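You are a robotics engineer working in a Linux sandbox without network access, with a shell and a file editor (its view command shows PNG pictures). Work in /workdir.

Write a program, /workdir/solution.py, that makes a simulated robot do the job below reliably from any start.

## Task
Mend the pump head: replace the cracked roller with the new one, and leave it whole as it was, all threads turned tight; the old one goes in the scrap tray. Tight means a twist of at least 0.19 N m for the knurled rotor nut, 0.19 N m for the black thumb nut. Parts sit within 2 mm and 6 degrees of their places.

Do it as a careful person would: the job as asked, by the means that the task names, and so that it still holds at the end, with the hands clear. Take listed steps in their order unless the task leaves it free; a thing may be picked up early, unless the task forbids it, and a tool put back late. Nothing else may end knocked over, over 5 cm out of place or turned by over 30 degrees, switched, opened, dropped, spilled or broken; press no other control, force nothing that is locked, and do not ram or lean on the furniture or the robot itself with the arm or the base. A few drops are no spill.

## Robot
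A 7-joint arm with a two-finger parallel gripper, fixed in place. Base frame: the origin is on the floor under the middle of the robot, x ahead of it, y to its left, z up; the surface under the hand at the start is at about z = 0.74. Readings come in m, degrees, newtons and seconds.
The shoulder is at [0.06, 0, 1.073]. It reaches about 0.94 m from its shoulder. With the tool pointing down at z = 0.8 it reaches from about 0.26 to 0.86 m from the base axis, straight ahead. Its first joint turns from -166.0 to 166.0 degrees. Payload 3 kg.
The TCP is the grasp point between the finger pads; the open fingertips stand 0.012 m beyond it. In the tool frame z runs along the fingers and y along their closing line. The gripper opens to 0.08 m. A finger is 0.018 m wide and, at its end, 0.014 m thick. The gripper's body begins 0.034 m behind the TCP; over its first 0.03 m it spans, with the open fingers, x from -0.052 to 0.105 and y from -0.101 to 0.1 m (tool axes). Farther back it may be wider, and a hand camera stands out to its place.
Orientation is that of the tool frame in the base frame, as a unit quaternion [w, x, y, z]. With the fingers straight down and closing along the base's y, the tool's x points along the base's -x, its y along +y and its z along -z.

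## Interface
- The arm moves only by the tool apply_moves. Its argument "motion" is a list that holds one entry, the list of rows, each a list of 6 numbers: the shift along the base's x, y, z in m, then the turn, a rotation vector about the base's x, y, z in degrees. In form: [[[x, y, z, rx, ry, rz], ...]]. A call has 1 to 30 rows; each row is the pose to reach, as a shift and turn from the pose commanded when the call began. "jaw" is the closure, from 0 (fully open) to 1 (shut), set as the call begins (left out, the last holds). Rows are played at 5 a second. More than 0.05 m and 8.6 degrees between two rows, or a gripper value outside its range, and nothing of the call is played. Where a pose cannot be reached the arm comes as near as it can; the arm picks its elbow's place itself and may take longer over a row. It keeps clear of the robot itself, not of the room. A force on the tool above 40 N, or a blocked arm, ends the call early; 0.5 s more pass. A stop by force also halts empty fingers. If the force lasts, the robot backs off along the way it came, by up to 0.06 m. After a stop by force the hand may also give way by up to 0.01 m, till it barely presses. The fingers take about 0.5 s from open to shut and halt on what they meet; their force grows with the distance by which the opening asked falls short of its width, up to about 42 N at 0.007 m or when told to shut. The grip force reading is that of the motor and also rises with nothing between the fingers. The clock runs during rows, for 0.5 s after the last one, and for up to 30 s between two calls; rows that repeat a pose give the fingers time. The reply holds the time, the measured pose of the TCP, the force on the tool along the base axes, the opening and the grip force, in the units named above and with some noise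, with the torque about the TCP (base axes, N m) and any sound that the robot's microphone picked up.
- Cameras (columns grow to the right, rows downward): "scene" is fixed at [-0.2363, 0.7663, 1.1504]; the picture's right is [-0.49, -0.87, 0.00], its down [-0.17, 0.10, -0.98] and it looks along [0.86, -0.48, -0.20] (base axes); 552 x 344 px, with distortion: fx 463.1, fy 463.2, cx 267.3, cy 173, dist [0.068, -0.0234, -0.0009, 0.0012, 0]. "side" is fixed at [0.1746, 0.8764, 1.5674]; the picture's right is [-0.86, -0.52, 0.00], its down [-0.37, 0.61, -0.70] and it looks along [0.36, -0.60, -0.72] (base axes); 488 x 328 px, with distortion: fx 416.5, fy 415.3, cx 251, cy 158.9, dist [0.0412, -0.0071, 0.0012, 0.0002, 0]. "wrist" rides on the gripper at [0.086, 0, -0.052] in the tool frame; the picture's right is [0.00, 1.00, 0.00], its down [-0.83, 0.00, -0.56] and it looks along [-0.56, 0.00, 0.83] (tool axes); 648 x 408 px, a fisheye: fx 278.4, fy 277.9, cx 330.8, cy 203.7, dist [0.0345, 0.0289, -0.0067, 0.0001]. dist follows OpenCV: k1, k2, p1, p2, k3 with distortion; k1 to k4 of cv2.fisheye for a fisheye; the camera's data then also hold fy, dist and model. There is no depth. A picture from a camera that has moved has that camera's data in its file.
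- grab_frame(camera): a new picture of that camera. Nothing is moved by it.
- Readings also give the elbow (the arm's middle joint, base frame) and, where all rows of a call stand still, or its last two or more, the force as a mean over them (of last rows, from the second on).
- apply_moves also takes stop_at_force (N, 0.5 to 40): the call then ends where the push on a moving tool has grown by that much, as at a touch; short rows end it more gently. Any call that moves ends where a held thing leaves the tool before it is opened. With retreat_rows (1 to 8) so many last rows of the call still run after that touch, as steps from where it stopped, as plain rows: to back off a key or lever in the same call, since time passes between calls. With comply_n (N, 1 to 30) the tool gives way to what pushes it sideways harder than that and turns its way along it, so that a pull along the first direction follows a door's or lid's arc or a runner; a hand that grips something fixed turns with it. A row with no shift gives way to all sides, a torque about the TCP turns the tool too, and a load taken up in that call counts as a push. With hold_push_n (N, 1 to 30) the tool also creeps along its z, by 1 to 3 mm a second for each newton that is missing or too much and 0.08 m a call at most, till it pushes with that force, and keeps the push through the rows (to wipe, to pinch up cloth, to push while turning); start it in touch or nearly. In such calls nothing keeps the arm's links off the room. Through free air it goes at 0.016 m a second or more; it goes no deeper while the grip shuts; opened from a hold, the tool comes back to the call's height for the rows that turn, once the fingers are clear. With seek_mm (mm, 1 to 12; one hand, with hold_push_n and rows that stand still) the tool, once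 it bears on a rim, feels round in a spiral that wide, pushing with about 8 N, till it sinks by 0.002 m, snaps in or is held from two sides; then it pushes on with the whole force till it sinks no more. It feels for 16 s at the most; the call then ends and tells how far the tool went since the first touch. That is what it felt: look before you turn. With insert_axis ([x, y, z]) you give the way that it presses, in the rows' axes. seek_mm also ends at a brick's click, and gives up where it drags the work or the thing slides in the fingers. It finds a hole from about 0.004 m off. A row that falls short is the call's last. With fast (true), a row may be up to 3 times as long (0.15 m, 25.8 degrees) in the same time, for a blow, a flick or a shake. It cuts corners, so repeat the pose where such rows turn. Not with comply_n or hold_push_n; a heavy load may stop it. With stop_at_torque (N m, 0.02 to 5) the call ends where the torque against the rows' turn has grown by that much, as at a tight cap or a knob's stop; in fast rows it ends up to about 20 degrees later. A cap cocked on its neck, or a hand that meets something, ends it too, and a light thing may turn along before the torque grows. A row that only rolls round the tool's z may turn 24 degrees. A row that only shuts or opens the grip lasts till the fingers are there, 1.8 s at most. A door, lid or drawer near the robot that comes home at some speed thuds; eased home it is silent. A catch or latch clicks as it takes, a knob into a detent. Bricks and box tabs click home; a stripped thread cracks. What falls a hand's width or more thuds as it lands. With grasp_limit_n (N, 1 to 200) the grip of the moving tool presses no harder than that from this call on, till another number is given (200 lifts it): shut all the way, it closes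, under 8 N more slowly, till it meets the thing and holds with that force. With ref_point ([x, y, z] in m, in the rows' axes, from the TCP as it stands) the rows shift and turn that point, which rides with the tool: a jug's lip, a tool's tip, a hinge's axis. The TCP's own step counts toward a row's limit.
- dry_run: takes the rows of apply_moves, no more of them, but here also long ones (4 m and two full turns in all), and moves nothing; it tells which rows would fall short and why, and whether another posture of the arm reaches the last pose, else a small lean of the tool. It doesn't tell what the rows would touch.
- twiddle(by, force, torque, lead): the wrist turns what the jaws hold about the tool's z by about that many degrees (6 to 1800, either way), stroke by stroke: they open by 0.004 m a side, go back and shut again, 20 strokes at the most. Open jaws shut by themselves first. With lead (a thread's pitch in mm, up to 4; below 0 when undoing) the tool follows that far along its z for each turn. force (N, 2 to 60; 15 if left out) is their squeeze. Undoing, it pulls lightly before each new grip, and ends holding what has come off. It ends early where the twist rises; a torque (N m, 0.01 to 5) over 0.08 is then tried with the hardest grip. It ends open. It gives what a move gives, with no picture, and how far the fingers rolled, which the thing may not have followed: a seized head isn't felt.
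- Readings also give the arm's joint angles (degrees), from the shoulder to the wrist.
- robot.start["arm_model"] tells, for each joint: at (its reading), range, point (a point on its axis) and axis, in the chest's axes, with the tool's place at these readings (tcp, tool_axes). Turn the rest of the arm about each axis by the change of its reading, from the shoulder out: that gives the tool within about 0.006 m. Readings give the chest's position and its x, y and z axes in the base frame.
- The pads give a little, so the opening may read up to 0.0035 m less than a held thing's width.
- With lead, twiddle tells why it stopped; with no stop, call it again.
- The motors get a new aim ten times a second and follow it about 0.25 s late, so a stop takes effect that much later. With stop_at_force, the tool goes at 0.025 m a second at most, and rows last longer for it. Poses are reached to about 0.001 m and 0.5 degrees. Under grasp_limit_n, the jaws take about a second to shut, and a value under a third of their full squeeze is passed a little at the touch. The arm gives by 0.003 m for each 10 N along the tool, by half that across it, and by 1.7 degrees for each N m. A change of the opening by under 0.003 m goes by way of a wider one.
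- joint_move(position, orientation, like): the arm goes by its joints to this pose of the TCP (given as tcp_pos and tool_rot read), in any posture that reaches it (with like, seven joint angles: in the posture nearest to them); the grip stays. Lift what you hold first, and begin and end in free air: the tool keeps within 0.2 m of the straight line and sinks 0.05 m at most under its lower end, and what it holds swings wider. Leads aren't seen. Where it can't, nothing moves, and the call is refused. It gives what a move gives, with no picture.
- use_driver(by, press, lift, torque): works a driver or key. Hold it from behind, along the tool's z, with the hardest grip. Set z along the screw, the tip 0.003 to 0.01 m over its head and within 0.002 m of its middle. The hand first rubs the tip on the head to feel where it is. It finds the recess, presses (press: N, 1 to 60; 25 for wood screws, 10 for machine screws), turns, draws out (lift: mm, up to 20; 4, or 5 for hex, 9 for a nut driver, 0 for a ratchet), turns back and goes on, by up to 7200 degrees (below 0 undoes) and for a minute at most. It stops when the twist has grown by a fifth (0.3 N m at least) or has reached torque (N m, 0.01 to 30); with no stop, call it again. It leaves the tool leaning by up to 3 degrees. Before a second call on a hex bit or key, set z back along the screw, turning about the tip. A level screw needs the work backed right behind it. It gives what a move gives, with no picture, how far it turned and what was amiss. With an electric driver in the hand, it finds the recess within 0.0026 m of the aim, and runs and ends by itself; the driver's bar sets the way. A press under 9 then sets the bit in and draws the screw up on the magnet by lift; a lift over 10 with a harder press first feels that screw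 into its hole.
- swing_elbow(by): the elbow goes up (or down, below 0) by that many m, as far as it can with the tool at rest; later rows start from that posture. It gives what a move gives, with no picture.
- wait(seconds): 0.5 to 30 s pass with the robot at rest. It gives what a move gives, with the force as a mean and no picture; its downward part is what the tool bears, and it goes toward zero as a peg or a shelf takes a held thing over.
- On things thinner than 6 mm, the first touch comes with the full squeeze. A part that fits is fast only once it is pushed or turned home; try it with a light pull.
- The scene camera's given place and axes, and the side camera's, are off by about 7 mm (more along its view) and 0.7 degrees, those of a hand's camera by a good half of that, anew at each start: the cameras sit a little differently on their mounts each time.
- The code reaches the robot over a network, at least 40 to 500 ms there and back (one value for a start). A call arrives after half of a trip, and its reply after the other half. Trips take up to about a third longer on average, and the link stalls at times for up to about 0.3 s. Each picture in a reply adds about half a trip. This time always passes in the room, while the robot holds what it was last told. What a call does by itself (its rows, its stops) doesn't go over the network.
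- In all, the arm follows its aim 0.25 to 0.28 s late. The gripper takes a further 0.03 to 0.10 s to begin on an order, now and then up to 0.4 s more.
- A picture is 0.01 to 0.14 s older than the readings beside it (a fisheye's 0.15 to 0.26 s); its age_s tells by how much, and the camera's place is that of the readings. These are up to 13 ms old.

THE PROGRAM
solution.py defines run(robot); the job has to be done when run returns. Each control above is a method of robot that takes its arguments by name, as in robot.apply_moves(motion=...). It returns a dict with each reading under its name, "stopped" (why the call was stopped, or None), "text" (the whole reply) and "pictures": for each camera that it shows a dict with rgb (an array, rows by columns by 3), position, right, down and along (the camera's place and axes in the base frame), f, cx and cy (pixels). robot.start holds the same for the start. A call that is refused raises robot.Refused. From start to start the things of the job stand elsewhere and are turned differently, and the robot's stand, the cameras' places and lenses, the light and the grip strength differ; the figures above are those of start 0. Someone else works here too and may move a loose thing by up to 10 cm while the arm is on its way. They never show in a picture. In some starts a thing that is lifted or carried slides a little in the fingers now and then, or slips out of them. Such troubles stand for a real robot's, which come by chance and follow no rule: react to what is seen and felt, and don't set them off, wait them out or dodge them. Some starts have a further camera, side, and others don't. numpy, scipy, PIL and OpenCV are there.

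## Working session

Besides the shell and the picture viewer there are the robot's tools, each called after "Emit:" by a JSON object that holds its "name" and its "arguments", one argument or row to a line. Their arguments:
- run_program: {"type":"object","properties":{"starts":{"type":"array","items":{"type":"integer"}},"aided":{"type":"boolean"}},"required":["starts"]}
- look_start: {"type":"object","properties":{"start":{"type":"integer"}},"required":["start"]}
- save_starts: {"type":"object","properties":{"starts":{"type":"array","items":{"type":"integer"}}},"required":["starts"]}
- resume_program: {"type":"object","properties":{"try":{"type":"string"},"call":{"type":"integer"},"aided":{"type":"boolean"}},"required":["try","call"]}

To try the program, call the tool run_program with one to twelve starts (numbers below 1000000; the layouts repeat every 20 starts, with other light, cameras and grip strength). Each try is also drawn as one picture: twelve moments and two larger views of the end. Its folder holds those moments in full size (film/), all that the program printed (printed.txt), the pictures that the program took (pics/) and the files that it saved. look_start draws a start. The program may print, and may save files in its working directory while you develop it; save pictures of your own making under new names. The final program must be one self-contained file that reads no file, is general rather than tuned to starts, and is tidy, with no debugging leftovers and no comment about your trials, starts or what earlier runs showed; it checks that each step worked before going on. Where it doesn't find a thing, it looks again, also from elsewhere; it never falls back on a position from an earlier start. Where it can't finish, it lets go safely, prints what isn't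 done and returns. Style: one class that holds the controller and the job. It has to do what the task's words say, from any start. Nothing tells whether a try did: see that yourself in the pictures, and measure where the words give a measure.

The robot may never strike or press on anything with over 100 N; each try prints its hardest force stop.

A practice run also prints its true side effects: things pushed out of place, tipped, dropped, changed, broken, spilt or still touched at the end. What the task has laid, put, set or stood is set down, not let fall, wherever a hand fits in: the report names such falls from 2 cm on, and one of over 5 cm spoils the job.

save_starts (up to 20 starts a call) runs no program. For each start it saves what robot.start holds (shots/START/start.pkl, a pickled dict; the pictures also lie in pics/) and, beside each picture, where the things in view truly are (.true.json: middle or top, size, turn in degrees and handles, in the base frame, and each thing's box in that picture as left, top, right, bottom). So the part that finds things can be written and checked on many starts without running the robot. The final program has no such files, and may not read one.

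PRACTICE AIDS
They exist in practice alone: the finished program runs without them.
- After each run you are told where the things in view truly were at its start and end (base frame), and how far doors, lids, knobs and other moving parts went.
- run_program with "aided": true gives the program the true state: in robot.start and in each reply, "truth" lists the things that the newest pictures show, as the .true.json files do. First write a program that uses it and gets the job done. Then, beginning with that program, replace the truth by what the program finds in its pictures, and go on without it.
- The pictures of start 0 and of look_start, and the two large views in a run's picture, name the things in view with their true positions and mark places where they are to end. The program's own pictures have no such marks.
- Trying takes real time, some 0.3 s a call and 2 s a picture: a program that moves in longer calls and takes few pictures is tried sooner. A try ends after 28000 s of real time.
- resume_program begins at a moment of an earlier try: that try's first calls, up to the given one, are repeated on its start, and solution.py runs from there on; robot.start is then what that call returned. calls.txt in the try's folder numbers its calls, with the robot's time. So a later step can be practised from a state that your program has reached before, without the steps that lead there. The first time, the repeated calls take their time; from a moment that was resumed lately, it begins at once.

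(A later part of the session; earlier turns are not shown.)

```bash
cd /workdir && sed -n 440,860p pump.py
```

```text
    def lower(self, z, step=5, force=4):
        """Go straight to height z, or till something is touched. Gives the reason of a stop, or None."""
        return self.go(np.r_[self.aim[:2], z], step=step, stop_at_force=force)

    def rise(self):
        """Go straight up to the carrying height. The late report of a slip may cut the first move short."""
        height = (self.TABLE if self.pump is None else self.pump[2]) + self.CARRY
        for _ in range(2):
            if self.tcp[2] < height - 5:
                self.go(np.r_[self.aim[:2], height], step=15 if self.held else 25)

    def untwist(self):
        """Bring the elbow back up if leaning poses have wound the arm round. Gives whether the arm has moved."""
        if abs(self.reply["joint angles"][2]) < 40:
            return False
        point = self.place(self.pump, [0, -60, self.HIGH])
        home = self.homeward(point)
        self.rise()
        self.go(point)
        try:
            self.read(self.robot.joint_move(position=(point / 1000).tolist(),
                                            orientation=np.roll(self.attitude(home).as_quat(), 1).tolist(),
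                                            like=[self.nearest(home + 180, 0), 20, 0, 90, 0, 70, 0]))
        except self.robot.Refused as refusal:
            print("The arm stays wound:", refusal)
        self.aim, self.aim_rot, self.tilt = self.tcp, self.rot, np.zeros(3)
        return True

    def travel(self, point, rot, height=CARRY, **options):
        """Go over everything to a height above point, or as near as the arm reaches."""
        goal = np.r_[point[:2], self.pump[2] + height]
        wrist = goal - 207 * rot.apply(self.UP) - self.shoulder
        excess = np.hypot(*wrist[:2]) - np.sqrt((self.STRETCH + 25) ** 2 - wrist[2] ** 2)
        goal[:2] -= max(excess, 0) * wrist[:2] / np.hypot(*wrist[:2])
        for _ in range(2):
            self.rise()
            stop = self.go(goal, rot, step=25 if self.held else 35, **options)
            if not stop:
                return
            self.pause()
            self.untwist()
        raise RuntimeError(f"the arm was stopped on its way ({stop})")

    def carry(self, point, rot):
        """Bring the held part over point, no higher than it and the hand need to pass over everything."""
        part = self.held
        things = np.vstack(self.obstacles(part))
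        path = np.linspace(self.aim, point, 60)
        apart = np.linalg.norm(path[:, None, :2] - things[:, :2], axis=-1)
        hang = max(-self.rot.apply(part.offset)[2], self.FINGERTIP) + 12
        needs = [things[:, 2] + over - 2 * np.maximum(apart - radius, 0)
                 for over, radius in ((hang, max(part.radius, 14) + 18), (1.8 * abs(part.lean) - 22, 125))]
        path[:, 2] = np.maximum(np.max(needs, axis=(0, 2)), self.pump[2] + hang + 35)
        if path[0, 2] > self.aim[2] + 3 and self.go(path[0], step=15) or self.go(path[1:], rot, step=22):
            self.track_pump()
            self.travel(point, rot)

    def view_from(self, u, v, height=CARRY):
        """A picture from above a place in the pump's frame, with the camera on the robot's side."""
        point, rot = self.place(self.pump, [u, v, 0]), self.attitude(self.pump[3] - 90)
        self.travel(point, rot, height)
        if not self.held and self.untwist():
            self.travel(point, rot, height)
        return self.look()

    def view_over(self, pose):
        """A close picture of a place on the table, taken from well in front of the leaflets."""
        u, v, _ = self.local(self.pump, pose[:3])
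        return self.view_from(np.clip(u, *self.SPAN), min(v, 120))

    def wide_views(self):
        """Pictures of the whole table round the pump, taken one by one."""
        return (self.view_from(u, v, self.HIGH) for u, v in self.WIDE_VIEWS)

    def align(self, point, tolerance=0.8, attempts=3):
        """Come closer to point, in x and y, than the motors' dead band, by stepping aside and back."""
        for attempt in range(attempts):
            error = point[:2] - self.tcp[:2]
            if np.hypot(*error) < tolerance:
                return
            wrong = abs(error) > 0.6 * tolerance
            shift = np.r_[error * wrong * (0.8 if attempt == 0 or np.hypot(*error) > 1 else 0.4), 0, 0, 0, 0]
            aside = np.r_[wrong * (1.3 + 0.37 * (attempt % 3)) * (-1) ** attempt, 0, 0, 0, 0]
            if self.play([shift + aside, shift, shift], stop_at_force=5):
                return

    def turn_wrist(self, roll, pace=23.5, **options):
        """Roll the tool toward that angle of the last joint, after a still row for the fingers. Gives the turns."""
        yaw, before = self.split(self.rot)[0], self.roll
        turn = np.clip(self.roll - roll, -28 * pace, 28 * pace)
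        count = int(abs(turn) / pace) + 1
        self.play([[0, 0, 0, 0, 0, turn * i / count] for i in range(count + 1)], **options)
        return abs(self.nearest(yaw - self.split(self.rot)[0], self.roll - before)) / 360

    def set_jaws(self, opening):
        self.play([[0] * 6] * 2, opening)

    # ---------------------------------------------------------------- planning

    def on_pump(self, seat):
        return np.r_[self.place(self.pump, seat[:3]), self.pump[3] + seat[3]]

    def obstacles(self, part):
        """Points on everything that the hand has to keep clear of, thing by thing."""
        things = [(self.pump, self.pump_solid), (self.leaflet, self.leaflet_solid), (self.tray, self.tray_solid)]
        things += [(self.on_pump(other.seat) if other.pose is None else other.pose, other.solid)
                   for other in self.parts if other is not part]
        return [self.place(pose, solid) for pose, solid in things if pose is not None]

    def awkwardness(self, part, point, opening, shunned=()):
        """A function of yaw and lean that tells how cramped and strained the hand is when it comes down on point.

        The shunned pairs of yaw and lean have failed there before.
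        """
        half = opening / 2
        # Boxes of the hand in the tool's frame: x from, x to, |y| from, |y| to, z up to.
        hand = np.array([(-9, 9, half, half + 14, 12), (-9, 9, half, half + 32, -12), (-30, 30, -1, 102, -34),
                         (-52, 0, -1, 20, -34), (67, 105, -1, 17, -34), (0, 67, -1, 10, -72), (-50, 50, -1, 50, -100)])
        things = [thing[np.hypot(*(thing - point).T[:2]) < 220] - point for thing in self.obstacles(part)]
        things = [np.vstack([thing - drop * self.UP for drop in (0, 30, 60, 100)]) for thing in things if len(thing)]
        outward = (point - self.shoulder) * [1, 1, 0]
        distance = np.linalg.norm(outward)

        def room(points):
            x, y, z = points.T[..., None]
            return np.max([hand[:, 0] - x, x - hand[:, 1], hand[:, 2] - abs(y), abs(y) - hand[:, 3],
                           z - hand[:, 4]], axis=0).min()

        def cost(yaw, lean):
            rot = self.attitude(yaw, lean)
            wrist = point - 207 * rot.apply(self.UP)
            rooms = [room(rot.inv().apply(thing)) for thing in things]
            crowding = sum(max(12 - gap, 0) + 2 * max(-gap, 0) for gap in rooms)
            too_far = max(np.linalg.norm(wrist - self.shoulder) - self.STRETCH,
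                          self.local(self.pump, wrist)[0] - self.SPAN[1], 0)
            # The nearer the point, the less the sixth joint lets the hand lean toward the robot.
            too_bent = max(np.degrees(np.arcsin(rot.apply(self.UP) @ outward / distance)) - (distance - 150) / 13, 0)
            roll = self.nearest(self.homeward(point) - yaw, np.mean(self.ROLL_RANGE))
            failures = sum((abs(self.nearest(yaw - bad_yaw, 0, 180)) < 25)
                           + 3 * (abs(self.nearest(yaw - bad_yaw, 0)) + abs(lean - bad_lean) < 10)
                           for bad_yaw, bad_lean in shunned)
            return (10 * crowding + 3 * too_far + 20 * too_bent + 100 * failures
                    + 0.1 * abs(self.nearest(yaw - self.pump[3] + 90, 0))
                    + 1000 * (not self.ROLL_RANGE[0] < roll < self.ROLL_RANGE[1]))

        return cost

    def stance(self, part, point, yaws, leans=(0,), shunned=(), opening=None, detour=lambda yaw: False):
        """The yaw and lean with which the hand comes down on point with the most room and least effort."""
        awkward = self.awkwardness(part, point, opening or part.width + 10, shunned)
        return min((awkward(yaw, lean) + (40 + abs(lean)) * (lean != 0 or detour(yaw)), yaw, lean)
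                   for yaw in yaws for lean in leans)[1:]

    def leaning_yaw(self, part, foot, yaws, shunned):
        """The least effort with which the hand leans both ways over a part at foot, and the yaw that it takes."""
        awkward = self.awkwardness(part, foot + 16.5 * self.UP, part.width + 10, shunned)
        return min((sum(awkward(yaw, lean) for lean in self.LEANS), yaw) for yaw in yaws)

    def free_spot(self, part):
        """A pose on the bare table in front of the pump with room for the part and the fingers."""
        for u in (part.spot[0] / 2, -200, 200):
            centre = self.on_pump([u, -220, 0, 0])
            bare, grid = self.bare_table(self.view_from(u, -225), centre)
            fits = ndimage.minimum_filter(bare, (part.room[1], part.room[0]), mode="constant")
            where = self.local(self.pump, grid)
            fits &= (where[..., 1] < -165) & (abs(where[..., 0]) < self.SPAN[1] - 40)
            fits &= np.linalg.norm(grid[..., :2] - self.shoulder[:2], axis=-1) > 310
            for other in self.parts:
                if other is not part and other.pose is not None:
                    apart = abs(where - self.local(self.pump, other.pose[:3]))[..., :2]
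                    fits &= (apart > np.add(part.room, other.room) - 22).any(-1)
            if fits.any():
                return np.r_[grid[fits][np.linalg.norm(where[fits][:, :2] - part.spot, axis=1).argmin()], self.pump[3]]
        raise RuntimeError(f"there is no free place for the {part.name}")

    # ---------------------------------------------------------------- finding

    def find_pump(self):
        """Find the pump roughly in whatever pictures there are, then closely from above."""
        foot = np.r_[self.shoulder[:2], self.TABLE]
        views = [self.prepare(*item) for item in self.robot.start["pictures"].items()]
        bearing = self.homeward(self.tcp) + 180
        for swing in (0, -45, 45, -90, 90, None):
            maps = [self.match(view, self.pump_marks, self.LIGHT, 0.1, foot, 880, 6, range(0, 360, 10))
                    for view in views]
            poses = maps[0][1]
            votes = sum(np.maximum(ndimage.maximum_filter(scores, 9) - 0.5, 0) for scores, _ in maps)
            votes = ndimage.uniform_filter(votes, 5) * (abs(np.linalg.norm(poses[..., :3] - foot, axis=-1) - 620) < 260)
            for guess in self.peaks(votes, poses, 0.2, apart=150, most=2):
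                rot = self.attitude(self.homeward(guess))
                self.go(guess[:3] + self.HIGH * self.UP + rot.apply([40, 0, 0]), rot, opening=36)
                found = self.peaks(*self.match(self.look(), self.pump_marks, self.LIGHT, 0.1, guess, 150, 2,
                                               range(0, 360, 4)), 0.75)
                if found and self.calibrate(found[0]):
                    return
            if swing is not None:
                self.go(self.place([*foot, bearing + swing], [340, 0, 420]), self.attitude(bearing + swing + 180))
                views = [self.look()]
        raise RuntimeError("the pump was not found")

    def calibrate(self, guess):
        """Measure the pump's pose and the hand camera's mount together, from several sides."""
        self.pump = guess
        views = [self.view_from(0, -20, self.HIGH)]
        for u, v, height, yaw, side in ((0, 0, 215, -90, 0), (-28, 20, 238, -90, 20), (28, 20, 238, -90, -20),
                                        (10, 6, 260, -150, 0), (-10, 6, 260, -30, 0), (0, 25, 235, -90, 0)):
            self.travel(self.place(guess, [u, v, 0]), self.attitude(guess[3] + yaw, side=side), height)
            views.append(self.look())
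        pose, _ = self.fit(views[:1], self.heads_outline, guess, (0, 1, 3), (8, 5, 3))
        pose, _ = self.fit(views, self.heads_outline, pose, (0, 1, 3), (16, 12, 8, 5), calibrate=True)
        pose, quality = self.fit(views, self.heads_outline + self.body_outline, pose, (0, 1, 2, 3), (4, 3, 2, 2),
                                 calibrate=True)
        self.pump = pose if quality > 0.6 else None
        if self.pump is None:
            self.mount = np.zeros(6)
        return self.pump is not None

    def pump_unmoved(self):
        """Whether a picture from where the hand is shows the pump at its known pose."""
        pose, quality = self.fit([self.look()], self.body_outline, self.pump, (0, 1, 3), (4, 3, 2))
        return quality > 0.45 and np.hypot(*(pose - self.pump)[:2]) < 1.2 and abs(pose[3] - self.pump[3]) < 1

    def track_pump(self):
        """Check that the pump still stands where it stood, and follow it if not. Gives the picture."""
        for height in (self.CARRY, self.CARRY, self.HIGH, self.CARRY):
            view = self.view_from(0, 0, height)
            pose, quality = self.fit([view], self.body_outline, self.pump, (0, 1, 3), (4, 3, 2))
            if quality > 0.55 and height == self.CARRY:
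                if np.hypot(*(pose - self.pump)[:2]) > 0.5 or abs(pose[3] - self.pump[3]) > 0.4:
                    self.pump = pose
                return view
            found = self.peaks(*self.match(view, self.body_marks, self.LIGHT, 0.1, self.pump, 130, 2,
                                           self.pump[3] + np.arange(-45, 46, 3)), 0.7)
            if found:
                self.pump = self.fit([view], self.body_outline, found[0], (0, 1, 3), (8, 5, 3, 2))[0]
        raise RuntimeError("the pump is no longer to be seen")

    def find_leaflet(self):
        """The leaflet that stands behind the pump, which the hand has to keep clear of."""
        scores, poses = self.match(self.view_from(-40, 80, self.HIGH), self.leaflet_marks, self.LIGHT, 0.05,
                                   self.place(self.pump, [0, 200, 0]), 300, 3, self.pump[3] + np.arange(-35, 36, 2))
        u, v, _ = self.local(self.pump, poses[..., :3]).T
        self.leaflet = next(iter(self.peaks(scores * ((v > 80) & (v < 330) & (abs(u) < 280)).T, poses, 0.55)), None)

    def labels(self, view, centre, reach):
        """Poses round centre at which the picture shows the scrap tray's label."""
        return self.peaks(*self.match(view, self.label_marks, self.YELLOW, 0.15, centre, reach, 3,
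                                      range(0, 180, 10)), 0.78)

    def find_tray(self):
        """Find the scrap tray by its label and confirm it from straight above."""
        def guesses():
            if self.tray is not None:
                yield self.tray
            for view in chain(self.first_views[2:] + self.first_views[:2], self.wide_views()):
                yield from self.labels(view, self.pump, 480)

        for guess in guesses():
            found = self.labels(self.view_over(guess), guess, 130)
            if found:
                self.tray = found[0]
                return
        raise RuntimeError("the scrap tray was not found")

    def taken(self, part, point):
        """Whether another part is known to stand at point."""
        return any(np.hypot(*(point[:2] - other.pose[:2])) < 15
                   for other in self.parts if other is not part and other.pose is not None)

    def candidates(self, view, part, postures, centre, reach, least=0.66):
        """Poses on the table round centre at which the picture looks like the part, best first."""
        def possible(pose):
            u, v, _ = self.local(self.pump, pose[:3])
            under_pump = abs(u) < 91 and abs(v) < 76
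            on_leaflet = (self.leaflet is not None
                          and (abs(self.local(self.leaflet, pose[:3])[:2] - (0, 300)) < (215, 305)).all())
            return (not under_pump and not on_leaflet and np.hypot(u, v) < -self.SPAN[0] and u < self.SPAN[1]
                    and np.hypot(*(pose[:2] - self.shoulder[:2])) < self.STRETCH + 110 and not self.taken(part, pose))

        maps = [self.match(view, posture.marks, part.channel, part.floor, [*centre[:2], self.pump[2]], reach,
                           3 if part.period else 1.5,
                           self.pump[3] + np.arange(0, posture.period or 1, 5 if part.period else 15))
                for posture in postures]
        return list(filter(possible, self.peaks(*map(np.vstack, zip(*maps)), least)))

    def recognise(self, views, postures, pose):
        """The posture that fits the pictures best and its pose, or None. Two pictures also give the height."""
        free = (0, 1, 2)[:len(views) + 1]
        fits = [(posture, *self.fit(views, posture.outline, pose + [0, 0, 0, turn],
                                    (*free, 3) if posture.period else free, (5, 4, 2, 2)))
                for posture in postures for turn in range(0, 180 if posture.lying else 1, 30)]
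        posture, pose, quality = max(fits, key=lambda found: found[2] - 0.1 * found[0].lying)
        return (posture, pose) if quality > 0.5 + 0.16 * posture.lying / len(views) else None

    def sightings(self, part, postures):
        """Poses at which the part is seen from close above, each with its picture.

        The place where it was last known comes first, then wide views of the table. A part that has been lost
        is not among the look-alikes that the first wide views showed already.
        """
        def guesses():
            if part.pose is None:
                for view in chain(self.first_views, self.wide_views()):
                    yield from [(pose, 40) for pose in self.candidates(view, part, postures, self.pump, 480)[:2]]
            else:
                yield from [(part.pose, 40), (part.pose, 150)]
                for first, view in zip(self.first_views, self.wide_views()):
                    yield from [(pose, 40) for pose in self.candidates(view, part, postures, self.pump, 480)
                                if not self.candidates(first, part, postures, pose, 9, least=0.5)][:2]

        for guess, reach in guesses():
            view = self.view_over(guess)
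            for pose in self.candidates(view, part, postures, guess, reach)[:3]:
                found = self.recognise([view], postures, pose)
                if found:
                    yield found[1], view

    def photograph(self):
        """Three pictures of the pump, always from the same places."""
        return [self.track_pump(), self.view_from(95, 0, 240), self.view_from(-95, 0, 240)]

    def change(self, pair, points):
        """How much two pictures from the same place differ, from 0 to 1, at a grid of points in the pump's frame."""
        old, new = (self.sample(view, cv2.GaussianBlur(view["log"], (0, 0), 0.8), self.place(view["pump"], points))
                    for view in pair)
        new -= np.nanmedian(new - old, axis=(0, 1))
        low, high = ndimage.minimum_filter(old, (3, 3, 1)), ndimage.maximum_filter(old, (3, 3, 1))
        return np.clip(np.nan_to_num(np.maximum(new - high, low - new).max(2)) / 0.2 - 0.3, 0, 1)

    def find_on_pump(self, part):
        """The middle of a part that has fallen on the pump: where two pictures differ from those before. Or None."""
        views, half = self.photograph(), part.top / 2 * self.UP
        pairs = list(zip(self.before, views))[:2]
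        points = np.array([self.grid([0, 0, height, 0], 66, 1.5) for height in range(77, 172, 3)])
        scores = np.array([np.prod([self.change(pair, layer) for pair in pairs], axis=0) for layer in points])
        scores = ndimage.gaussian_filter(scores, (1, part.width / 4, part.width / 4))
        seat = part.seat[:3] + half
        ray = self.local(self.pump, np.mean([new["eye"] for _, new in pairs], axis=0)) - seat
        emptied = np.linalg.norm(np.cross(points - seat, ray), axis=-1) < (part.radius + 2) * np.linalg.norm(ray)
        resting = (abs(points) < (92, 77, 124)).all(-1)
        if part.seat[2] > self.cover.seat[2]:
            resting = np.where((abs(points[..., :2]) < (86, 56)).all(-1), points[..., 2] > 153, resting)
        tops = (scores == ndimage.maximum_filter(scores, 5)) & (scores > 0.18) & resting & ~emptied
        if not tops.any():
            return None
        rough = self.place(self.pump, points[tops][scores[tops].argmax()])
        found = self.recognise(views[:2], part.postures, np.r_[rough - half, 0])
        return found[1][:3] + half if found and np.linalg.norm(found[1][:3] + half - rough) < 13 else rough

    def find_by_pump(self, part):
        """The middle of a part that lies in the pump's shadow: where a picture differs from that before. Or None."""
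        points, scores = self.grid([0, 0, 9, 0], 90, 1.5), 0
        level = points[..., :2]
        for pair in zip(self.before, self.photograph()):
            eye = self.local(self.pump, pair[1]["eye"])[:2]
            in_sight = ((abs(level) > (91, 76)) & (np.sign(level) * eye > (89, 74))).any(-1)
            scores = np.maximum(scores, self.change(pair, points) * in_sight)
        scores = ndimage.gaussian_filter(scores, part.width / 4)
        middles = self.peaks(scores, self.place(self.pump, points), 0.35)
        return next((middle for middle in middles if not self.taken(part, middle)), None)

    def find_rotor_angle(self):
        """The angle of the rotor, from the arms of its plate; it places the plate's seat."""
        for v in (0, 25, -20):
            view = self.view_from(0, v)
            found = self.peaks(*self.match(view, self.plate.marks, self.RED, 0.15, self.on_pump(self.plate.seat), 4,
                                           1, self.pump[3] + np.arange(0, 120, 3)), 0.6)
            if found:
                pose, quality = self.fit([view], self.plate.outline[:1],
                                         np.r_[self.on_pump(self.plate.seat)[:3], found[0][3]], (0, 1, 3), (4, 3, 2))
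                if quality > 0.45:
                    self.plate.seat[3] = pose[3] - self.pump[3]
                    return
        raise RuntimeError("the rotor plate was not recognised")

    def find_cracked_roller(self):
        """The seat of the cracked roller: it is discoloured, the sound ones are pale."""
        pins = [self.place([0, 0, 0, self.plate.seat[3] + turn], [self.PIN_CIRCLE, 0, 0]) for turn in (0, 120, 240)]
        face = self.ring(0, 0, 7, 0, 104, 24)[:, [0, 1, 5]]
        for v in (25, 0, -20):
            view = self.view_from(0, v)
            points = self.place(self.pump, [pin + face for pin in pins])
            tint = np.nanmedian(self.sample(view, view["log"], points) @ self.YELLOW, axis=1)
            order = np.argsort(tint)
            if tint[order[2]] - tint[order[1]] > 0.25:
                self.old_roller.seat[:2] = self.new_roller.seat[:2] = pins[order[2]][:2]
                rim = self.ring(0, 0, 11, 0, 104, 16)[:, [0, 1, 5]]
                self.pump_solid = np.vstack([self.pump_solid, pins[order[0]] + rim, pins[order[1]] + rim])
                return
        raise RuntimeError("no roller looks cracked")

    # ---------------------------------------------------------------- handling

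    def grips(self, part):
        """Whether the shut fingers stand as far apart as the part is wide."""
        return -3.8 < self.gap - part.width < 1

    def grasp(self, part, point, rot):
        """Lower the open fingers round a part till the TCP is at point, and shut them. False if they miss it."""
        above = point[2] + part.top - part.grip + self.FINGERTIP + 4
        if self.go(np.r_[point[:2], above], rot, step=4, stop_at_force=4):
            return False
        self.align(point)
        self.lower(point[2], step=3)
        if self.tcp[2] > point[2] + 2:
            return False
        self.set_jaws(0)
        if self.grips(part):
            return True
        self.release(part)
        return False

    def hold(self, part, pose, lean=0):
        """Note how the part at pose sits between the fingers, which have centred it."""
        part.offset = self.rot.inv().apply(pose[:3] - self.tcp) * [1, 0, 1]
        part.twist = self.split(self.rot)[0] - pose[3] if part.period else 0
        part.lean, part.pose, self.held = lean, None, part

    def tool_for(self, part, pose, yaw):
        """The TCP and attitude that put the held part's foot at pose."""
        rot = self.attitude(yaw, part.lean)
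```

```bash
cd /workdir && sed -n 860,1290p pump.py; cat dev.py
```

```text
        rot = self.attitude(yaw, part.lean)
        return pose[:3] - rot.apply(part.offset), rot

    def release(self, part):
        self.held = None
        self.set_jaws(part.width + 10)

    def seat_yaw(self, part):
        """The tool's yaw for working at the part's seat; down between the posts the hand needs room."""
        if part.yaw is None:
            point = self.on_pump(part.seat)[:3] + part.grip * self.UP
            yaws = (-90,) if part.seat[2] + part.grip + 36 > self.STUD_TOP else self.YAWS
            part.yaw = self.stance(part, point, self.pump[3] + np.array(yaws))[0] - self.pump[3]
        return self.pump[3] + part.yaw

    def askew(self, part, twist):
        """By how much a grip, turned by twist against the part, differs from one that suits the part's seat."""
        return self.nearest(twist - self.seat_yaw(part) + self.on_pump(part.seat)[3], 0, part.period or 1)

    def feel(self, part):
        """Press lightly on the part at its seat: how far its top stands too high, or None if it is missing."""
        self.track_pump()
        pose = self.on_pump(part.seat)
        touch = pose[2] + part.top + self.FINGERTIP
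        self.travel(pose, self.attitude(self.seat_yaw(part)), opening=12 if part is self.plate else 10)
        clear = self.pump[2] + part.entry + part.top + self.FINGERTIP + 5
        self.go(np.r_[pose[:2], clear], step=10)
        self.align(pose)
        felt = self.lower(touch + 3, step=3, force=5) or self.lower(touch - 4, step=1.2, force=4)
        excess = self.tcp[2] - touch
        self.rise()
        return excess if felt else None

    def take_off(self, part, raised=0):
        """Grip the part at its seat, or so much above, undo it if it is a nut, and lift it off its pin."""
        self.track_pump()
        pose = self.on_pump(part.seat) + [0, 0, raised, 0]
        point = np.r_[pose[:2], max(pose[2] + part.grip, self.pump[2] + part.wrist_floor)]
        rot = self.attitude(self.seat_yaw(part))
        self.travel(point, rot, opening=part.width + 10)
        if not self.grasp(part, point, rot):
            return False
        foot = self.unscrew(part, raised) if part.thread else pose[2]
        if foot is None:
            self.release(part)
            return False
        pose[2] = foot
        self.hold(part, pose)
        free = self.tcp[2] + self.pump[2] + part.entry - pose[2] + 5
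        for force in (10, 15, 20):
            if not self.lower(free, step=3, force=force):
                return True
            self.align(self.tool_for(part, pose, self.split(self.rot)[0])[0])
        self.release(part)
        return False

    def regrip(self, part, turns_out, roll):
        """Open, roll the wrist back and follow a nut that stands so many turns above its seat.

        The hand returns to where the nut had drawn it, since a nut gripped off its middle drags the pump along.
        """
        height = max(part.seat[2] + np.clip(turns_out, 0, self.THREAD) + part.grip - 1, part.wrist_floor)
        point = np.r_[self.tcp[:2], self.pump[2] + height]
        self.held = None
        self.set_jaws(part.width + 12)
        self.go(point)
        if self.tcp[2] < point[2] - 1:   # a push leaves the arm's aim deeper than the tool
            self.go(point)
        self.turn_wrist(roll)
        self.align(point)

    def unscrew(self, part, turns):
        """Turn the gripped nut off stroke by stroke. Gives the height of its foot once it is free, else None."""
        for _ in range(14):
            turns += self.turn_wrist(self.ROLL_RANGE[0], opening=0)
            if not self.grips(part):
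                return None
            if turns > self.THREAD - 0.7:
                start = self.tcp[2]
                self.lower(start + 6, step=2, force=7)
                if self.tcp[2] > start + 2 and self.grips(part):
                    return self.on_pump(part.seat)[2] + min(turns, self.THREAD) + self.tcp[2] - start
            self.regrip(part, turns, self.ROLL_RANGE[1])
        return None

    def screw_on(self, part):
        """Run the gripped nut down its thread and tighten it. False if it never gets tight."""
        turns = 0
        for stroke in range(14):
            push = dict(hold_push_n=4) if stroke < 2 or (stroke % 3 == 2 and turns > self.THREAD) else {}
            turns += self.turn_wrist(self.ROLL_RANGE[1], 23.5 if turns < self.THREAD - 1.6 else 12, opening=0,
                                     stop_at_torque=0.15, **push)
            if not self.grips(part):
                return False
            if self.reply["stopped"] and self.tighten():
                return True
            self.regrip(part, self.THREAD - turns, self.ROLL_RANGE[0])
        return False

    def tighten(self):
        """Turn on in small steps till the two highest torques read reach the aim. False if they never do."""
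        torques = [0, 0]
        while np.mean(sorted(torques)[-2:]) < self.TIGHT:
            if self.roll > self.ROLL_RANGE[1] or len(torques) > 24:
                return False
            self.play([[0, 0, 0, 0, 0, -4]])
            torques.append(self.reply["moment"][2])
        return True

    def pinned(self):
        """Whether something keeps the held part from moving sideways, either way, once the push is eased."""
        self.go(self.aim + 2 * self.UP)
        here = self.aim
        stops = [self.go(here + self.rot.apply([0, 3 * side, 0]), step=1, stop_at_force=3) for side in (1, -1)]
        self.go(here)
        return all(stops)

    def bring_over_seat(self, part):
        """Carry the held part over its seat. Gives the TCP and attitude at which it will sit there."""
        pose, yaw = self.on_pump(part.seat), self.seat_yaw(part)
        if part.thread:
            yaw = self.homeward(pose) + 175
        elif part.period:
            yaw = self.nearest(pose[3] + part.twist, yaw, part.period)
        point, rot = self.tool_for(part, pose, yaw)
        self.carry(point, rot)
        return point, rot

    def insert(self, part):
        """Thread the held part onto its pin and lower it till it rests. False if it does not go on."""
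        point, rot = self.bring_over_seat(part)
        if not self.pump_unmoved():
            self.track_pump()
            point, rot = self.bring_over_seat(part)
        entry = point[2] + part.entry - part.seat[2]
        rest = point[2] + (self.THREAD + 2 if part.thread else 3)
        # The cover would tilt and jam if it felt for its two studs, so it is aimed anew instead.
        for shift in (0, 0.5, -0.5, 0) if part is self.cover else (0,):
            aim = point + rot.apply([shift, 0, 0])
            if not self.go(np.r_[aim[:2], entry + 3], step=3, stop_at_force=4):
                self.align(aim, 0.5, 7 if part is self.cover else 2)
                self.lower(point[2] - 4, step=1.5, force=4)
            if self.tcp[2] < entry - 4:
                break
        for attempt in range(4):
            on_pin = self.tcp[2] < entry - 5
            if self.tcp[2] < rest or not on_pin and part is self.cover:
                break
            if on_pin and (attempt % 2 == 0 or part is self.cover):
                rocking = np.array([0, 1, 2, 3, 1, -1, -3, -2, -1, 0]) * (part is self.plate and attempt > 0)
                self.play([[0, 0, 0, 0, 0, turn] for turn in rocking], hold_push_n=6)
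            else:
                self.play([[0] * 6] * 5, hold_push_n=8, seek_mm=3)
                if part.thread and self.tcp[2] > rest and self.pinned():
                    return True
        return self.tcp[2] < max(rest, entry - 5)

    def put_down(self, point):
        """Lower the held part till it touches, and let go unless the TCP is then well above point."""
        touched = (self.go(point + 9 * self.UP, step=4, stop_at_force=4)
                   or self.lower(self.pump[2] + 7, step=1.5, force=3))
        landed = touched and self.tcp[2] < point[2] + 10
        if landed:
            self.release(self.held)
        return landed

    def park(self, yaw=None):
        """Set the held part down on the bare table."""
        part = self.held
        if part.home is None:
            part.home = self.free_spot(part)
        if yaw is None:
            yaw = self.pump[3] - 90 + self.askew(part, part.twist)
        for _ in range(4):
            pose = np.r_[part.home[:3], yaw - part.twist]
            point, rot = self.tool_for(part, pose, yaw)
            self.carry(point, rot)
            if self.put_down(point):
                part.pose = pose
                return
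            part.spot = (part.spot[0] - np.copysign(70, part.spot[0]), part.spot[1])
            part.home = self.free_spot(part)
        raise RuntimeError(f"the {part.name} could not be set down")

    def discard(self):
        """Stand the held part in the scrap tray."""
        part, shunned = self.held, []
        for _ in range(5):
            pose = self.tray + [0, 0, 4, 0]
            yaw, part.lean = self.stance(part, pose[:3] + part.grip * self.UP, self.pump[3] + self.YAWS,
                                         (0, -8, -15, 10), shunned)
            point, rot = self.tool_for(part, pose, yaw)
            self.carry(point, rot)
            if self.labels(self.look(), self.tray, 12):
                if self.put_down(point):
                    part.pose = pose
                    return
                shunned.append((yaw, part.lean))
            self.find_tray()
        raise RuntimeError(f"the {part.name} could not be put in the scrap tray")

    def fetch(self, part, middle, yaws, shunned):
        """Grip a fallen part round its middle, however it lies, and set it down on the open table, if that works."""
        point, opening = middle + 5 * self.UP, np.hypot(part.width, part.top) + 6
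        yaw, lean = self.stance(part, point, yaws, (0, -15, 15, -30, 30, 45), shunned, opening)
        part.spot = self.OPEN_TABLE
        part.home = self.free_spot(part)
        _, axis = self.leaning_yaw(part, part.home[:3], self.pump[3] + self.YAWS, shunned)
        shunned.append((yaw, lean))
        self.travel(point, self.attitude(yaw, lean), opening=opening)
        if self.lower(point[2], step=3, force=3):
            self.go(self.aim + self.UP)
        if self.tcp[2] > middle[2] + self.FINGERTIP + min(part.top / 2, 8) + 1:
            return False
        self.set_jaws(0)
        if self.gap < 5 or self.lower(self.tcp[2] + 15, step=3, force=8):
            self.set_jaws(opening)
            return False
        shunned.clear()
        self.hold(part, np.r_[self.tcp - (part.radius + 16) * self.UP, 0], lean)
        # A lying part, gripped by its sides or by its ends, comes to lie along the way that the hand will lean.
        yaws = axis + np.array((0, 180) if self.grips(part) else (90, 270))
        self.park(self.stance(part, part.home[:3] + 16.5 * self.UP, yaws, (lean,))[0])
        return True

    def stand_up(self, part, posture, shunned):
        """Turn a fallen part by quarter turns: gripped leaning one way, it is set down leaning the other way."""
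        foot, elsewhere = part.pose[:3], self.place(self.pump, [*self.OPEN_TABLE, 0])
        cost, yaw = self.leaning_yaw(part, foot, part.pose[3] + np.arange(0, 360, posture.period or 15), shunned)
        if cost > self.leaning_yaw(part, elsewhere, self.pump[3] + self.YAWS, shunned)[0] + 80:
            self.fetch(part, foot + 9 * self.UP, part.pose[3] + np.arange(0, 360, 90 if posture.lying else 15), shunned)
            return
        gripping = self.attitude(yaw, self.LEANS[0])
        self.travel(foot, gripping, opening=part.width + 10)
        for middle in posture.middles:
            if not self.grasp(part, self.place([*foot, yaw], [-min(middle, 8), 0, 16.5]), gripping):
                shunned.append((yaw, self.LEANS[0]))
                return
            pose = np.r_[foot + middle * self.UP, 0]
            self.hold(part, pose, self.LEANS[1])
            point, rot = self.tool_for(part, pose, yaw)
            self.go(self.aim + 14 * self.UP, step=7)
            self.go(np.r_[point[:2], self.aim[2]], rot)
            self.lower(foot[2] + 12, step=1.5, force=3)
            self.release(part)
            part.pose = np.r_[foot, yaw]

    def turn_over(self, part, posture, shunned):
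        """Turn the plate back by an arm: it is set down on the other two, leaning so far that it tips upright."""
        tips = {yaw: self.place([*part.pose[:3], yaw], [32, 0, posture.grip])
                for yaw in part.pose[3] + np.arange(0, 360, 120)}
        _, yaw, lean = min((self.awkwardness(part, tip, posture.width + 10, shunned)(yaw, lean) + 90 * (lean == 0),
                            yaw, lean) for yaw, tip in tips.items() for lean in (self.LEANS[1], 0))
        part.spot = self.OPEN_TABLE
        part.home = self.free_spot(part)
        self.travel(tips[yaw], self.attitude(yaw, lean), opening=posture.width + 10)
        if not self.grasp(posture, tips[yaw], self.attitude(yaw, lean)):
            shunned.append((yaw, lean))
            return
        self.hold(part, part.pose, lean)
        yaw = self.homeward(part.home) - 90 * np.sign(self.local(self.pump, part.home[:3])[0])
        if lean:
            part.lean, part.offset = 80, self.attitude(0, 80).inv().apply(-49 * self.UP)
            self.travel(part.home, self.attitude(yaw, part.lean), self.CARRY + 40)
        self.park(yaw)

    def approach(self, part, postures, shunned):
        """Find the part on the table and hover close over it. Gives its posture, the tool's yaw and lean, or None."""
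        for rough, far in self.sightings(part, postures):
            def detour(yaw):
                return abs(self.askew(part, yaw - rough[3])) > 7

            if np.hypot(*(rough - part.pose)[:2]) > 10:
                shunned.clear()
            yaws = self.pump[3] + self.YAWS
            if part.period:
                rough[3] = self.nearest(rough[3], part.pose[3], part.period)
                yaws -= self.askew(part, yaws[0] - rough[3])
            yaw, lean = self.stance(part, rough[:3] + part.grip * self.UP, yaws, (0, -8, -15, -30, 10, 20, 30),
                                    shunned, detour=detour)
            if lean or detour(yaw) or part.home is None:
                part.home = self.free_spot(part)
            self.travel(rough, self.attitude(yaw, lean), opening=part.width + 10)
            self.go(rough[:3] + (part.grip + 55) * self.UP, step=4.5, stop_at_force=4)
            near = self.look()
            found = self.recognise([far, near], postures, rough)
            if not found or not -3 < found[1][2] - self.pump[2] < 8:
                found = self.recognise([near], postures, rough)
            elif found[1][2] < self.pump[2] + 2.5:
                # Unless the part is clearly raised, the table's height is better known than two pictures tell it.
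                found = self.recognise([near], found[:1], rough) or found
            if found:
                posture, part.pose = found
                return posture, yaw + (part.pose[3] - rough[3] if part.period else 0), lean
        return None

    def pick_up(self, part, postures):
        """Take the part from the table, upright in the hand. False if it is not found in one of these postures."""
        shunned = []
        for _ in range(12):
            found = self.approach(part, postures, shunned)
            if not found:
                return False
            posture, yaw, lean = found
            if posture is not part and part is self.plate:
                self.turn_over(part, posture, shunned)
            elif posture is not part:
                self.stand_up(part, posture, shunned)
            elif self.grasp(part, part.pose[:3] + (part.grip + abs(lean) / 10) * self.UP, self.attitude(yaw, lean)):
                self.hold(part, part.pose, lean)
                if not lean and abs(self.askew(part, part.twist)) < 7:
                    return True
                self.park()
            else:
                shunned.append((yaw, lean))
        raise RuntimeError(f"the {part.name} could not be picked up")

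    def retrieve(self, part):
        """Pick up a part that has fallen, on the pump or on the table."""
        if part.pose is None:
            part.pose = self.on_pump(part.seat)
        for find in (self.find_on_pump, self.find_by_pump):
            shunned = []
            for _ in range(5):
                middle = None if part is self.cover else find(part)
                if middle is None or self.fetch(part, middle, self.pump[3] + self.YAWS, shunned):
                    break
            if self.pick_up(part, part.postures):
                return
        raise RuntimeError(f"the {part.name} is lost or lies where the fingers cannot get at it")

    # ---------------------------------------------------------------- the job

    def remove(self, part):
        """Take a part off the pump. The cracked roller goes in the scrap tray, the others on the table."""
        if part is not self.old_roller:
            part.home = self.free_spot(part)
        self.before, raised = self.photograph(), 0
        for _ in range(8):
            try:
                if raised is None:
                    self.retrieve(part)
                if self.held or self.take_off(part, raised):
                    return self.discard() if part is self.old_roller else self.park()
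            except InterruptedError as slip:
                print(slip)
            raised = self.feel(part)
        raise RuntimeError(f"the {part.name} could not be taken off")

    def scrap(self, part):
        """Put a part in the scrap tray. If it is lost on the way, but clear of the pump, the repair goes on."""
        try:
            self.remove(part)
        except RuntimeError as trouble:
            if self.held or self.feel(part) is not None or self.find_on_pump(part) is not None:
                raise
            print(f"Not done: put the {part.name} in the scrap tray ({trouble}).")

    def install(self, part):
        """Put a part from the table on its seat, tight if it is a nut, and check its height there."""
        self.before, raised, missing = self.photograph(), None, False
        for _ in range(8):
            try:
                if raised is not None and self.take_off(part, raised):
                    self.park()
                if missing or not self.pick_up(part, [part]):
                    self.retrieve(part)
                if not self.insert(part):
                    self.park()
                    raised, missing = None, False
                    continue
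                fast = not part.thread or self.screw_on(part)
                self.release(part)
            except InterruptedError as slip:
                print(slip)
                fast = not part.thread
            raised = self.feel(part)
            missing = raised is None
            if fast and not missing and -1.5 < raised < 1.9:
                part.pose = None
                return
        raise RuntimeError(f"the {part.name} could not be put in its place")

    def survey(self):
        """Find the pump and what stands round it."""
        self.find_pump()
        self.find_leaflet()
        self.first_views = list(self.wide_views())
        self.find_tray()
        self.new_roller.pose, _ = next(self.sightings(self.new_roller, [self.new_roller]), (None, None))
        if self.new_roller.pose is None:
            raise RuntimeError("the new roller was not found")

    def withdraw(self):
        """Set down whatever is still in the hand and lift the hand clear."""
        try:
            if self.held:
                self.park()
            self.rise()
            self.go(np.r_[self.aim[:2], max(self.aim[2], self.TABLE + self.HIGH)])
        except (RuntimeError, InterruptedError, self.robot.Refused) as trouble:
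            print("While withdrawing:", trouble)

    def run(self):
        outer = [*self.thumb_nuts, *self.spacers, self.cover, self.rotor_nut]
        steps = [("find the pump, the scrap tray and the new roller", self.survey)]
        steps += [(f"take off the {part.name}", self.remove, part) for part in outer]
        steps += [("find the rotor's angle", self.find_rotor_angle),
                  ("take off the rotor plate", self.remove, self.plate),
                  ("find the cracked roller", self.find_cracked_roller),
                  ("put the cracked roller in the scrap tray", self.scrap, self.old_roller)]
        steps += [(f"fit the {part.name}", self.install, part) for part in (self.new_roller, self.plate, *outer[::-1])]
        try:
            while steps:
                _, action, *arguments = steps[0]
                action(*arguments)
                del steps[0]
            print("The pump head is mended.")
        except (RuntimeError, InterruptedError, self.robot.Refused) as trouble:
            print(f"Stopped: {trouble}. Not done: " + "; ".join(step[0] for step in steps) + ".")
        self.withdraw()


def run(robot):
    PumpHeadRepair(robot).run()
"""Development wrapper: logs what the program does to log.txt."""
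import numpy as np, time, traceback, functools, inspect
np.set_printoptions(precision=1,suppress=True,linewidth=200)
NAMES={'thumb nut':'black thumb nut','spacer':'nylon spacer','cover':'pump cover','rotor nut':'knurled rotor nut','rotor plate':'rotor plate','new roller':'roller','cracked roller':'cracked roller'}
def short(v):
    if isinstance(v,list) and v and hasattr(v[0],"lying"): return f"{len(v)} postures"
    if hasattr(v,'name') and hasattr(v,'seat'): return v.name
    if hasattr(v,'lying'): return 'lying' if v.lying else 'inverted'
    if isinstance(v,dict): return 'view'
    if isinstance(v,(tuple,list)): return '('+', '.join(short(x) for x in v[:4])+')'
    if isinstance(v,np.ndarray): return str(v) if v.size<8 else 'arr'
    if isinstance(v,(float,np.floating)): return f'{v:.2f}'
    if hasattr(v,'as_quat'): return 'rot'
    return str(v)[:80]
class Proxy:
    def __init__(s,rb): s.rb=rb; s.start=rb.start; s.Refused=rb.Refused; s.n=0; s.job=None; s.f=open('log.txt','w',buffering=1); s.t=0; s.depth=0; s.truth=rb.start.get('truth'); s.pic=0
    def log(s,*a): print(f'{s.n:4d} {s.t:6.1f}',' '*s.depth,*a,file=s.f)
    def __getattr__(s,name):
        def call(**kw):
            r=getattr(s.rb,name)(**kw); s.n+=1; s.t=r.get('time_s',s.t); j=s.job
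            if r.get('truth'): s.truth=r['truth']
            if name=='grab_frame':
                s.pic+=1; s.log('. picture',s.pic)
                if r.get('truth') and j.held:
                    p=j.held; c=[t for t in r['truth'] if t['name']==NAMES[p.name]]
                    if c:
                        t=min(c,key=lambda t:np.linalg.norm(1000*np.array(t['centre'])-j.tcp))
                        foot=np.r_[1000*np.array(t['centre'][:2]),1000*t['foot_top_z'][0]]
                        s.log('T inhand',p.name,'true',j.rot.inv().apply(foot-j.tcp),'believed',p.offset,'tilt',t['tilt'],'twist',f"{j.nearest(j.split(j.rot)[0]-t['yaw']-p.twist,0,p.period or 360):.1f}")
                return r
            p=1000*np.array(r['tcp_pos']); loc=j.local(j.pump,p) if j is not None and j.pump is not None else p
            st=(r['stopped'] or '').replace('stopped in row','r').replace('the force on the tool changed by as much as was asked','TOUCH').replace("; the commanded pose now lies on the row's line, as far along as the tool got",'')
            o={k:round(v,2) for k,v in kw.items() if k!='motion' and not isinstance(v,list)}
            snd=[l for l in r['text'].split('\n') if l.lower().startswith(('sound','heard'))]
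            s.log('.',name[:5],len(kw['motion'][0]) if 'motion' in kw else '',o or '',loc,f"j7={r['joint angles'][6]:.0f} F={np.array(r.get('mean force',r['ft_force']))} Mz={r['moment'][2]} w={r['grip_width']*1000:.1f}",st[:260],snd or '',np.round(r['joint angles']).astype(int) if name!='apply_moves' else '')
            return r
        return call
TRACE='untwist find_by_pump turn_over pump_unmoved fetch stand_up retrieve find_on_pump recognise survey find_pump calibrate track_pump find_leaflet labels find_tray find_rotor_angle find_cracked_roller free_spot stance fit candidates grasp feel take_off unscrew screw_on tighten twist pinned insert carry put_down park discard approach pick_up remove install withdraw'.split()
def wrap(cls,extra=()):
    class Dev(cls): pass
    for name in TRACE+list(extra):
        if not hasattr(cls,name): continue
        def make(name):
            def f(self,*a,**k):
                px=self.robot; quiet=name in('untwist','fit','stance','candidates','labels','recognise')
                if name=='fit': return cls.fit(self,*a,**k)
                if not quiet: px.log('>',name,*[short(x) for x in a])
                px.depth+=1; t=time.process_time()
                try: r=getattr(cls,name)(self,*a,**k)
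                except BaseException as e:
                    px.depth-=1; px.log('!',name,repr(e)); raise
                px.depth-=1
                if name!='untwist' or r: px.log('<',name,*[x.name for x in a if hasattr(x,'seat')],'=',short(r),f'cpu {time.process_time()-t:.1f}')
                if name in('calibrate','track_pump'): px.log('pump',self.pump,'mount',self.mount) if name=='calibrate' else px.log('pump',self.pump)
                if name=='find_leaflet': px.log('leaflet',self.leaflet,None if self.leaflet is None else self.local(self.pump,self.leaflet[:3]))
                if name=='find_tray': px.log('tray',self.tray,self.local(self.pump,self.tray[:3]))
                if name=='find_rotor_angle': px.log('rotor',self.plate.seat)
                if name=='find_cracked_roller': px.log('cracked',self.old_roller.seat)
                if name in('approach','find_on_pump','find_by_pump') and px.truth and r is not None:
                    c=[t for t in px.truth if t['name']==NAMES[a[0].name]]; at=a[0].pose if name=='approach' else r
                    if c:
                        t=min(c,key=lambda t:np.linalg.norm(1000*np.array(t['centre'])-at[:3]))
                        px.log('T',name,a[0].name,short(r[0]) if name=='approach' else '',self.local(self.pump,at[:3]),'err',at[:3]-np.r_[1000*np.array(t['centre'][:2]),1000*(t['foot_top_z'][0] if name=='approach' else t['centre'][2])],'tilt',t['tilt'])
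                return r
            return f
        setattr(Dev,name,make(name))
    return Dev
def start(cls,robot,extra=()):
    px=Proxy(robot); job=wrap(cls,extra)(px); px.job=job; return job
def faulty(cls,rng,chance):
    """Lets parts fall on purpose, at a random place of a carry."""
    class Faulty(cls):
        armed=None; done=()
        def carry(self,point,rot):
            key=(id(self.held),self.held.home is not None and np.linalg.norm(self.local(self.pump,point)[:2])<100)
            if key not in self.done and not self.held.lean:
                self.done+=(key,)
                if rng.random()<chance.get(self.held.name,0): self.armed=rng.uniform(0.03,1.05)
            return cls.carry(self,point,rot)
        def go(self,path,rot=None,**k):
            if self.armed is None or np.ndim(path)<2: return cls.go(self,path,rot,**k)
            n=max(int(self.armed*len(path)),1); self.armed=None
            cls.go(self,path[:n],rot,**k)
            part,self.held=self.held,None
            self.play([[0,0,0,*rng.normal(0,3,2).clip(-5,5),0]])
            self.robot.log('X DROP',part.name,self.local(self.pump,self.tcp))
            self.play([[0]*6]*6,part.width+14); self.held=part; self.set_jaws(0)
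    return Faulty
def run(cls,robot,extra=(),chance=None,seed=0):
    if chance: cls=faulty(cls,np.random.default_rng([seed,int(np.asarray(robot.start['pictures']['wrist']['rgb']).astype(np.int64).sum())]),chance)
    job=start(cls,robot,extra)
    try: job.run()
    except Exception: traceback.print_exc(); job.robot.log(traceback.format_exc())
def resume(cls,robot,run,upto,extra=()):
    """A job with what the logged run knew at call upto."""
    import re,pickle
    num=lambda s:np.array([float(x) for x in re.findall(r'-?\d+\.?\d*',s)])
    st=pickle.load(open('/workdir/shots/%d/start.pkl'%(int(run.split('start')[1])%20),'rb'))
    for k in('arm_model','chest position'): robot.start.setdefault(k,st[k])
    j=start(cls,robot,extra); seen={}
    for l in open(f'/workdir/runs/{run}/log.txt'):
        if not l.split() or not l.split()[0].isdigit() or int(l.split()[0])>upto: continue
        if ' mount ' in l: v=num(l.split('pump')[1]); j.pump=v[:4]; j.mount=v[4:]
        elif re.search(r' pump \[',l): j.pump=num(l.split('pump')[1])
        elif re.search(r' leaflet \[',l): j.leaflet=num(l.split('leaflet')[1])[:4]
        elif re.search(r' tray \[',l): j.tray=num(l.split('tray')[1])[:4]
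        elif re.search(r' rotor \[',l): j.plate.seat=num(l.split('rotor')[1])
        elif re.search(r' cracked \[',l): j.old_roller.seat=num(l.split('cracked')[1]); j.new_roller.seat=j.old_roller.seat.copy()
        m=re.search(r'< free_spot (.*) = (\[.*\])',l)
        if m:
            p=next(p for p in j.parts if p.name==m[1] and id(p) not in seen) if any(p.name==m[1] and id(p) not in seen for p in j.parts) else None
            if p: seen[id(p)]=1; p.home=num(m[2]); p.pose=p.home.copy()
    return j
```

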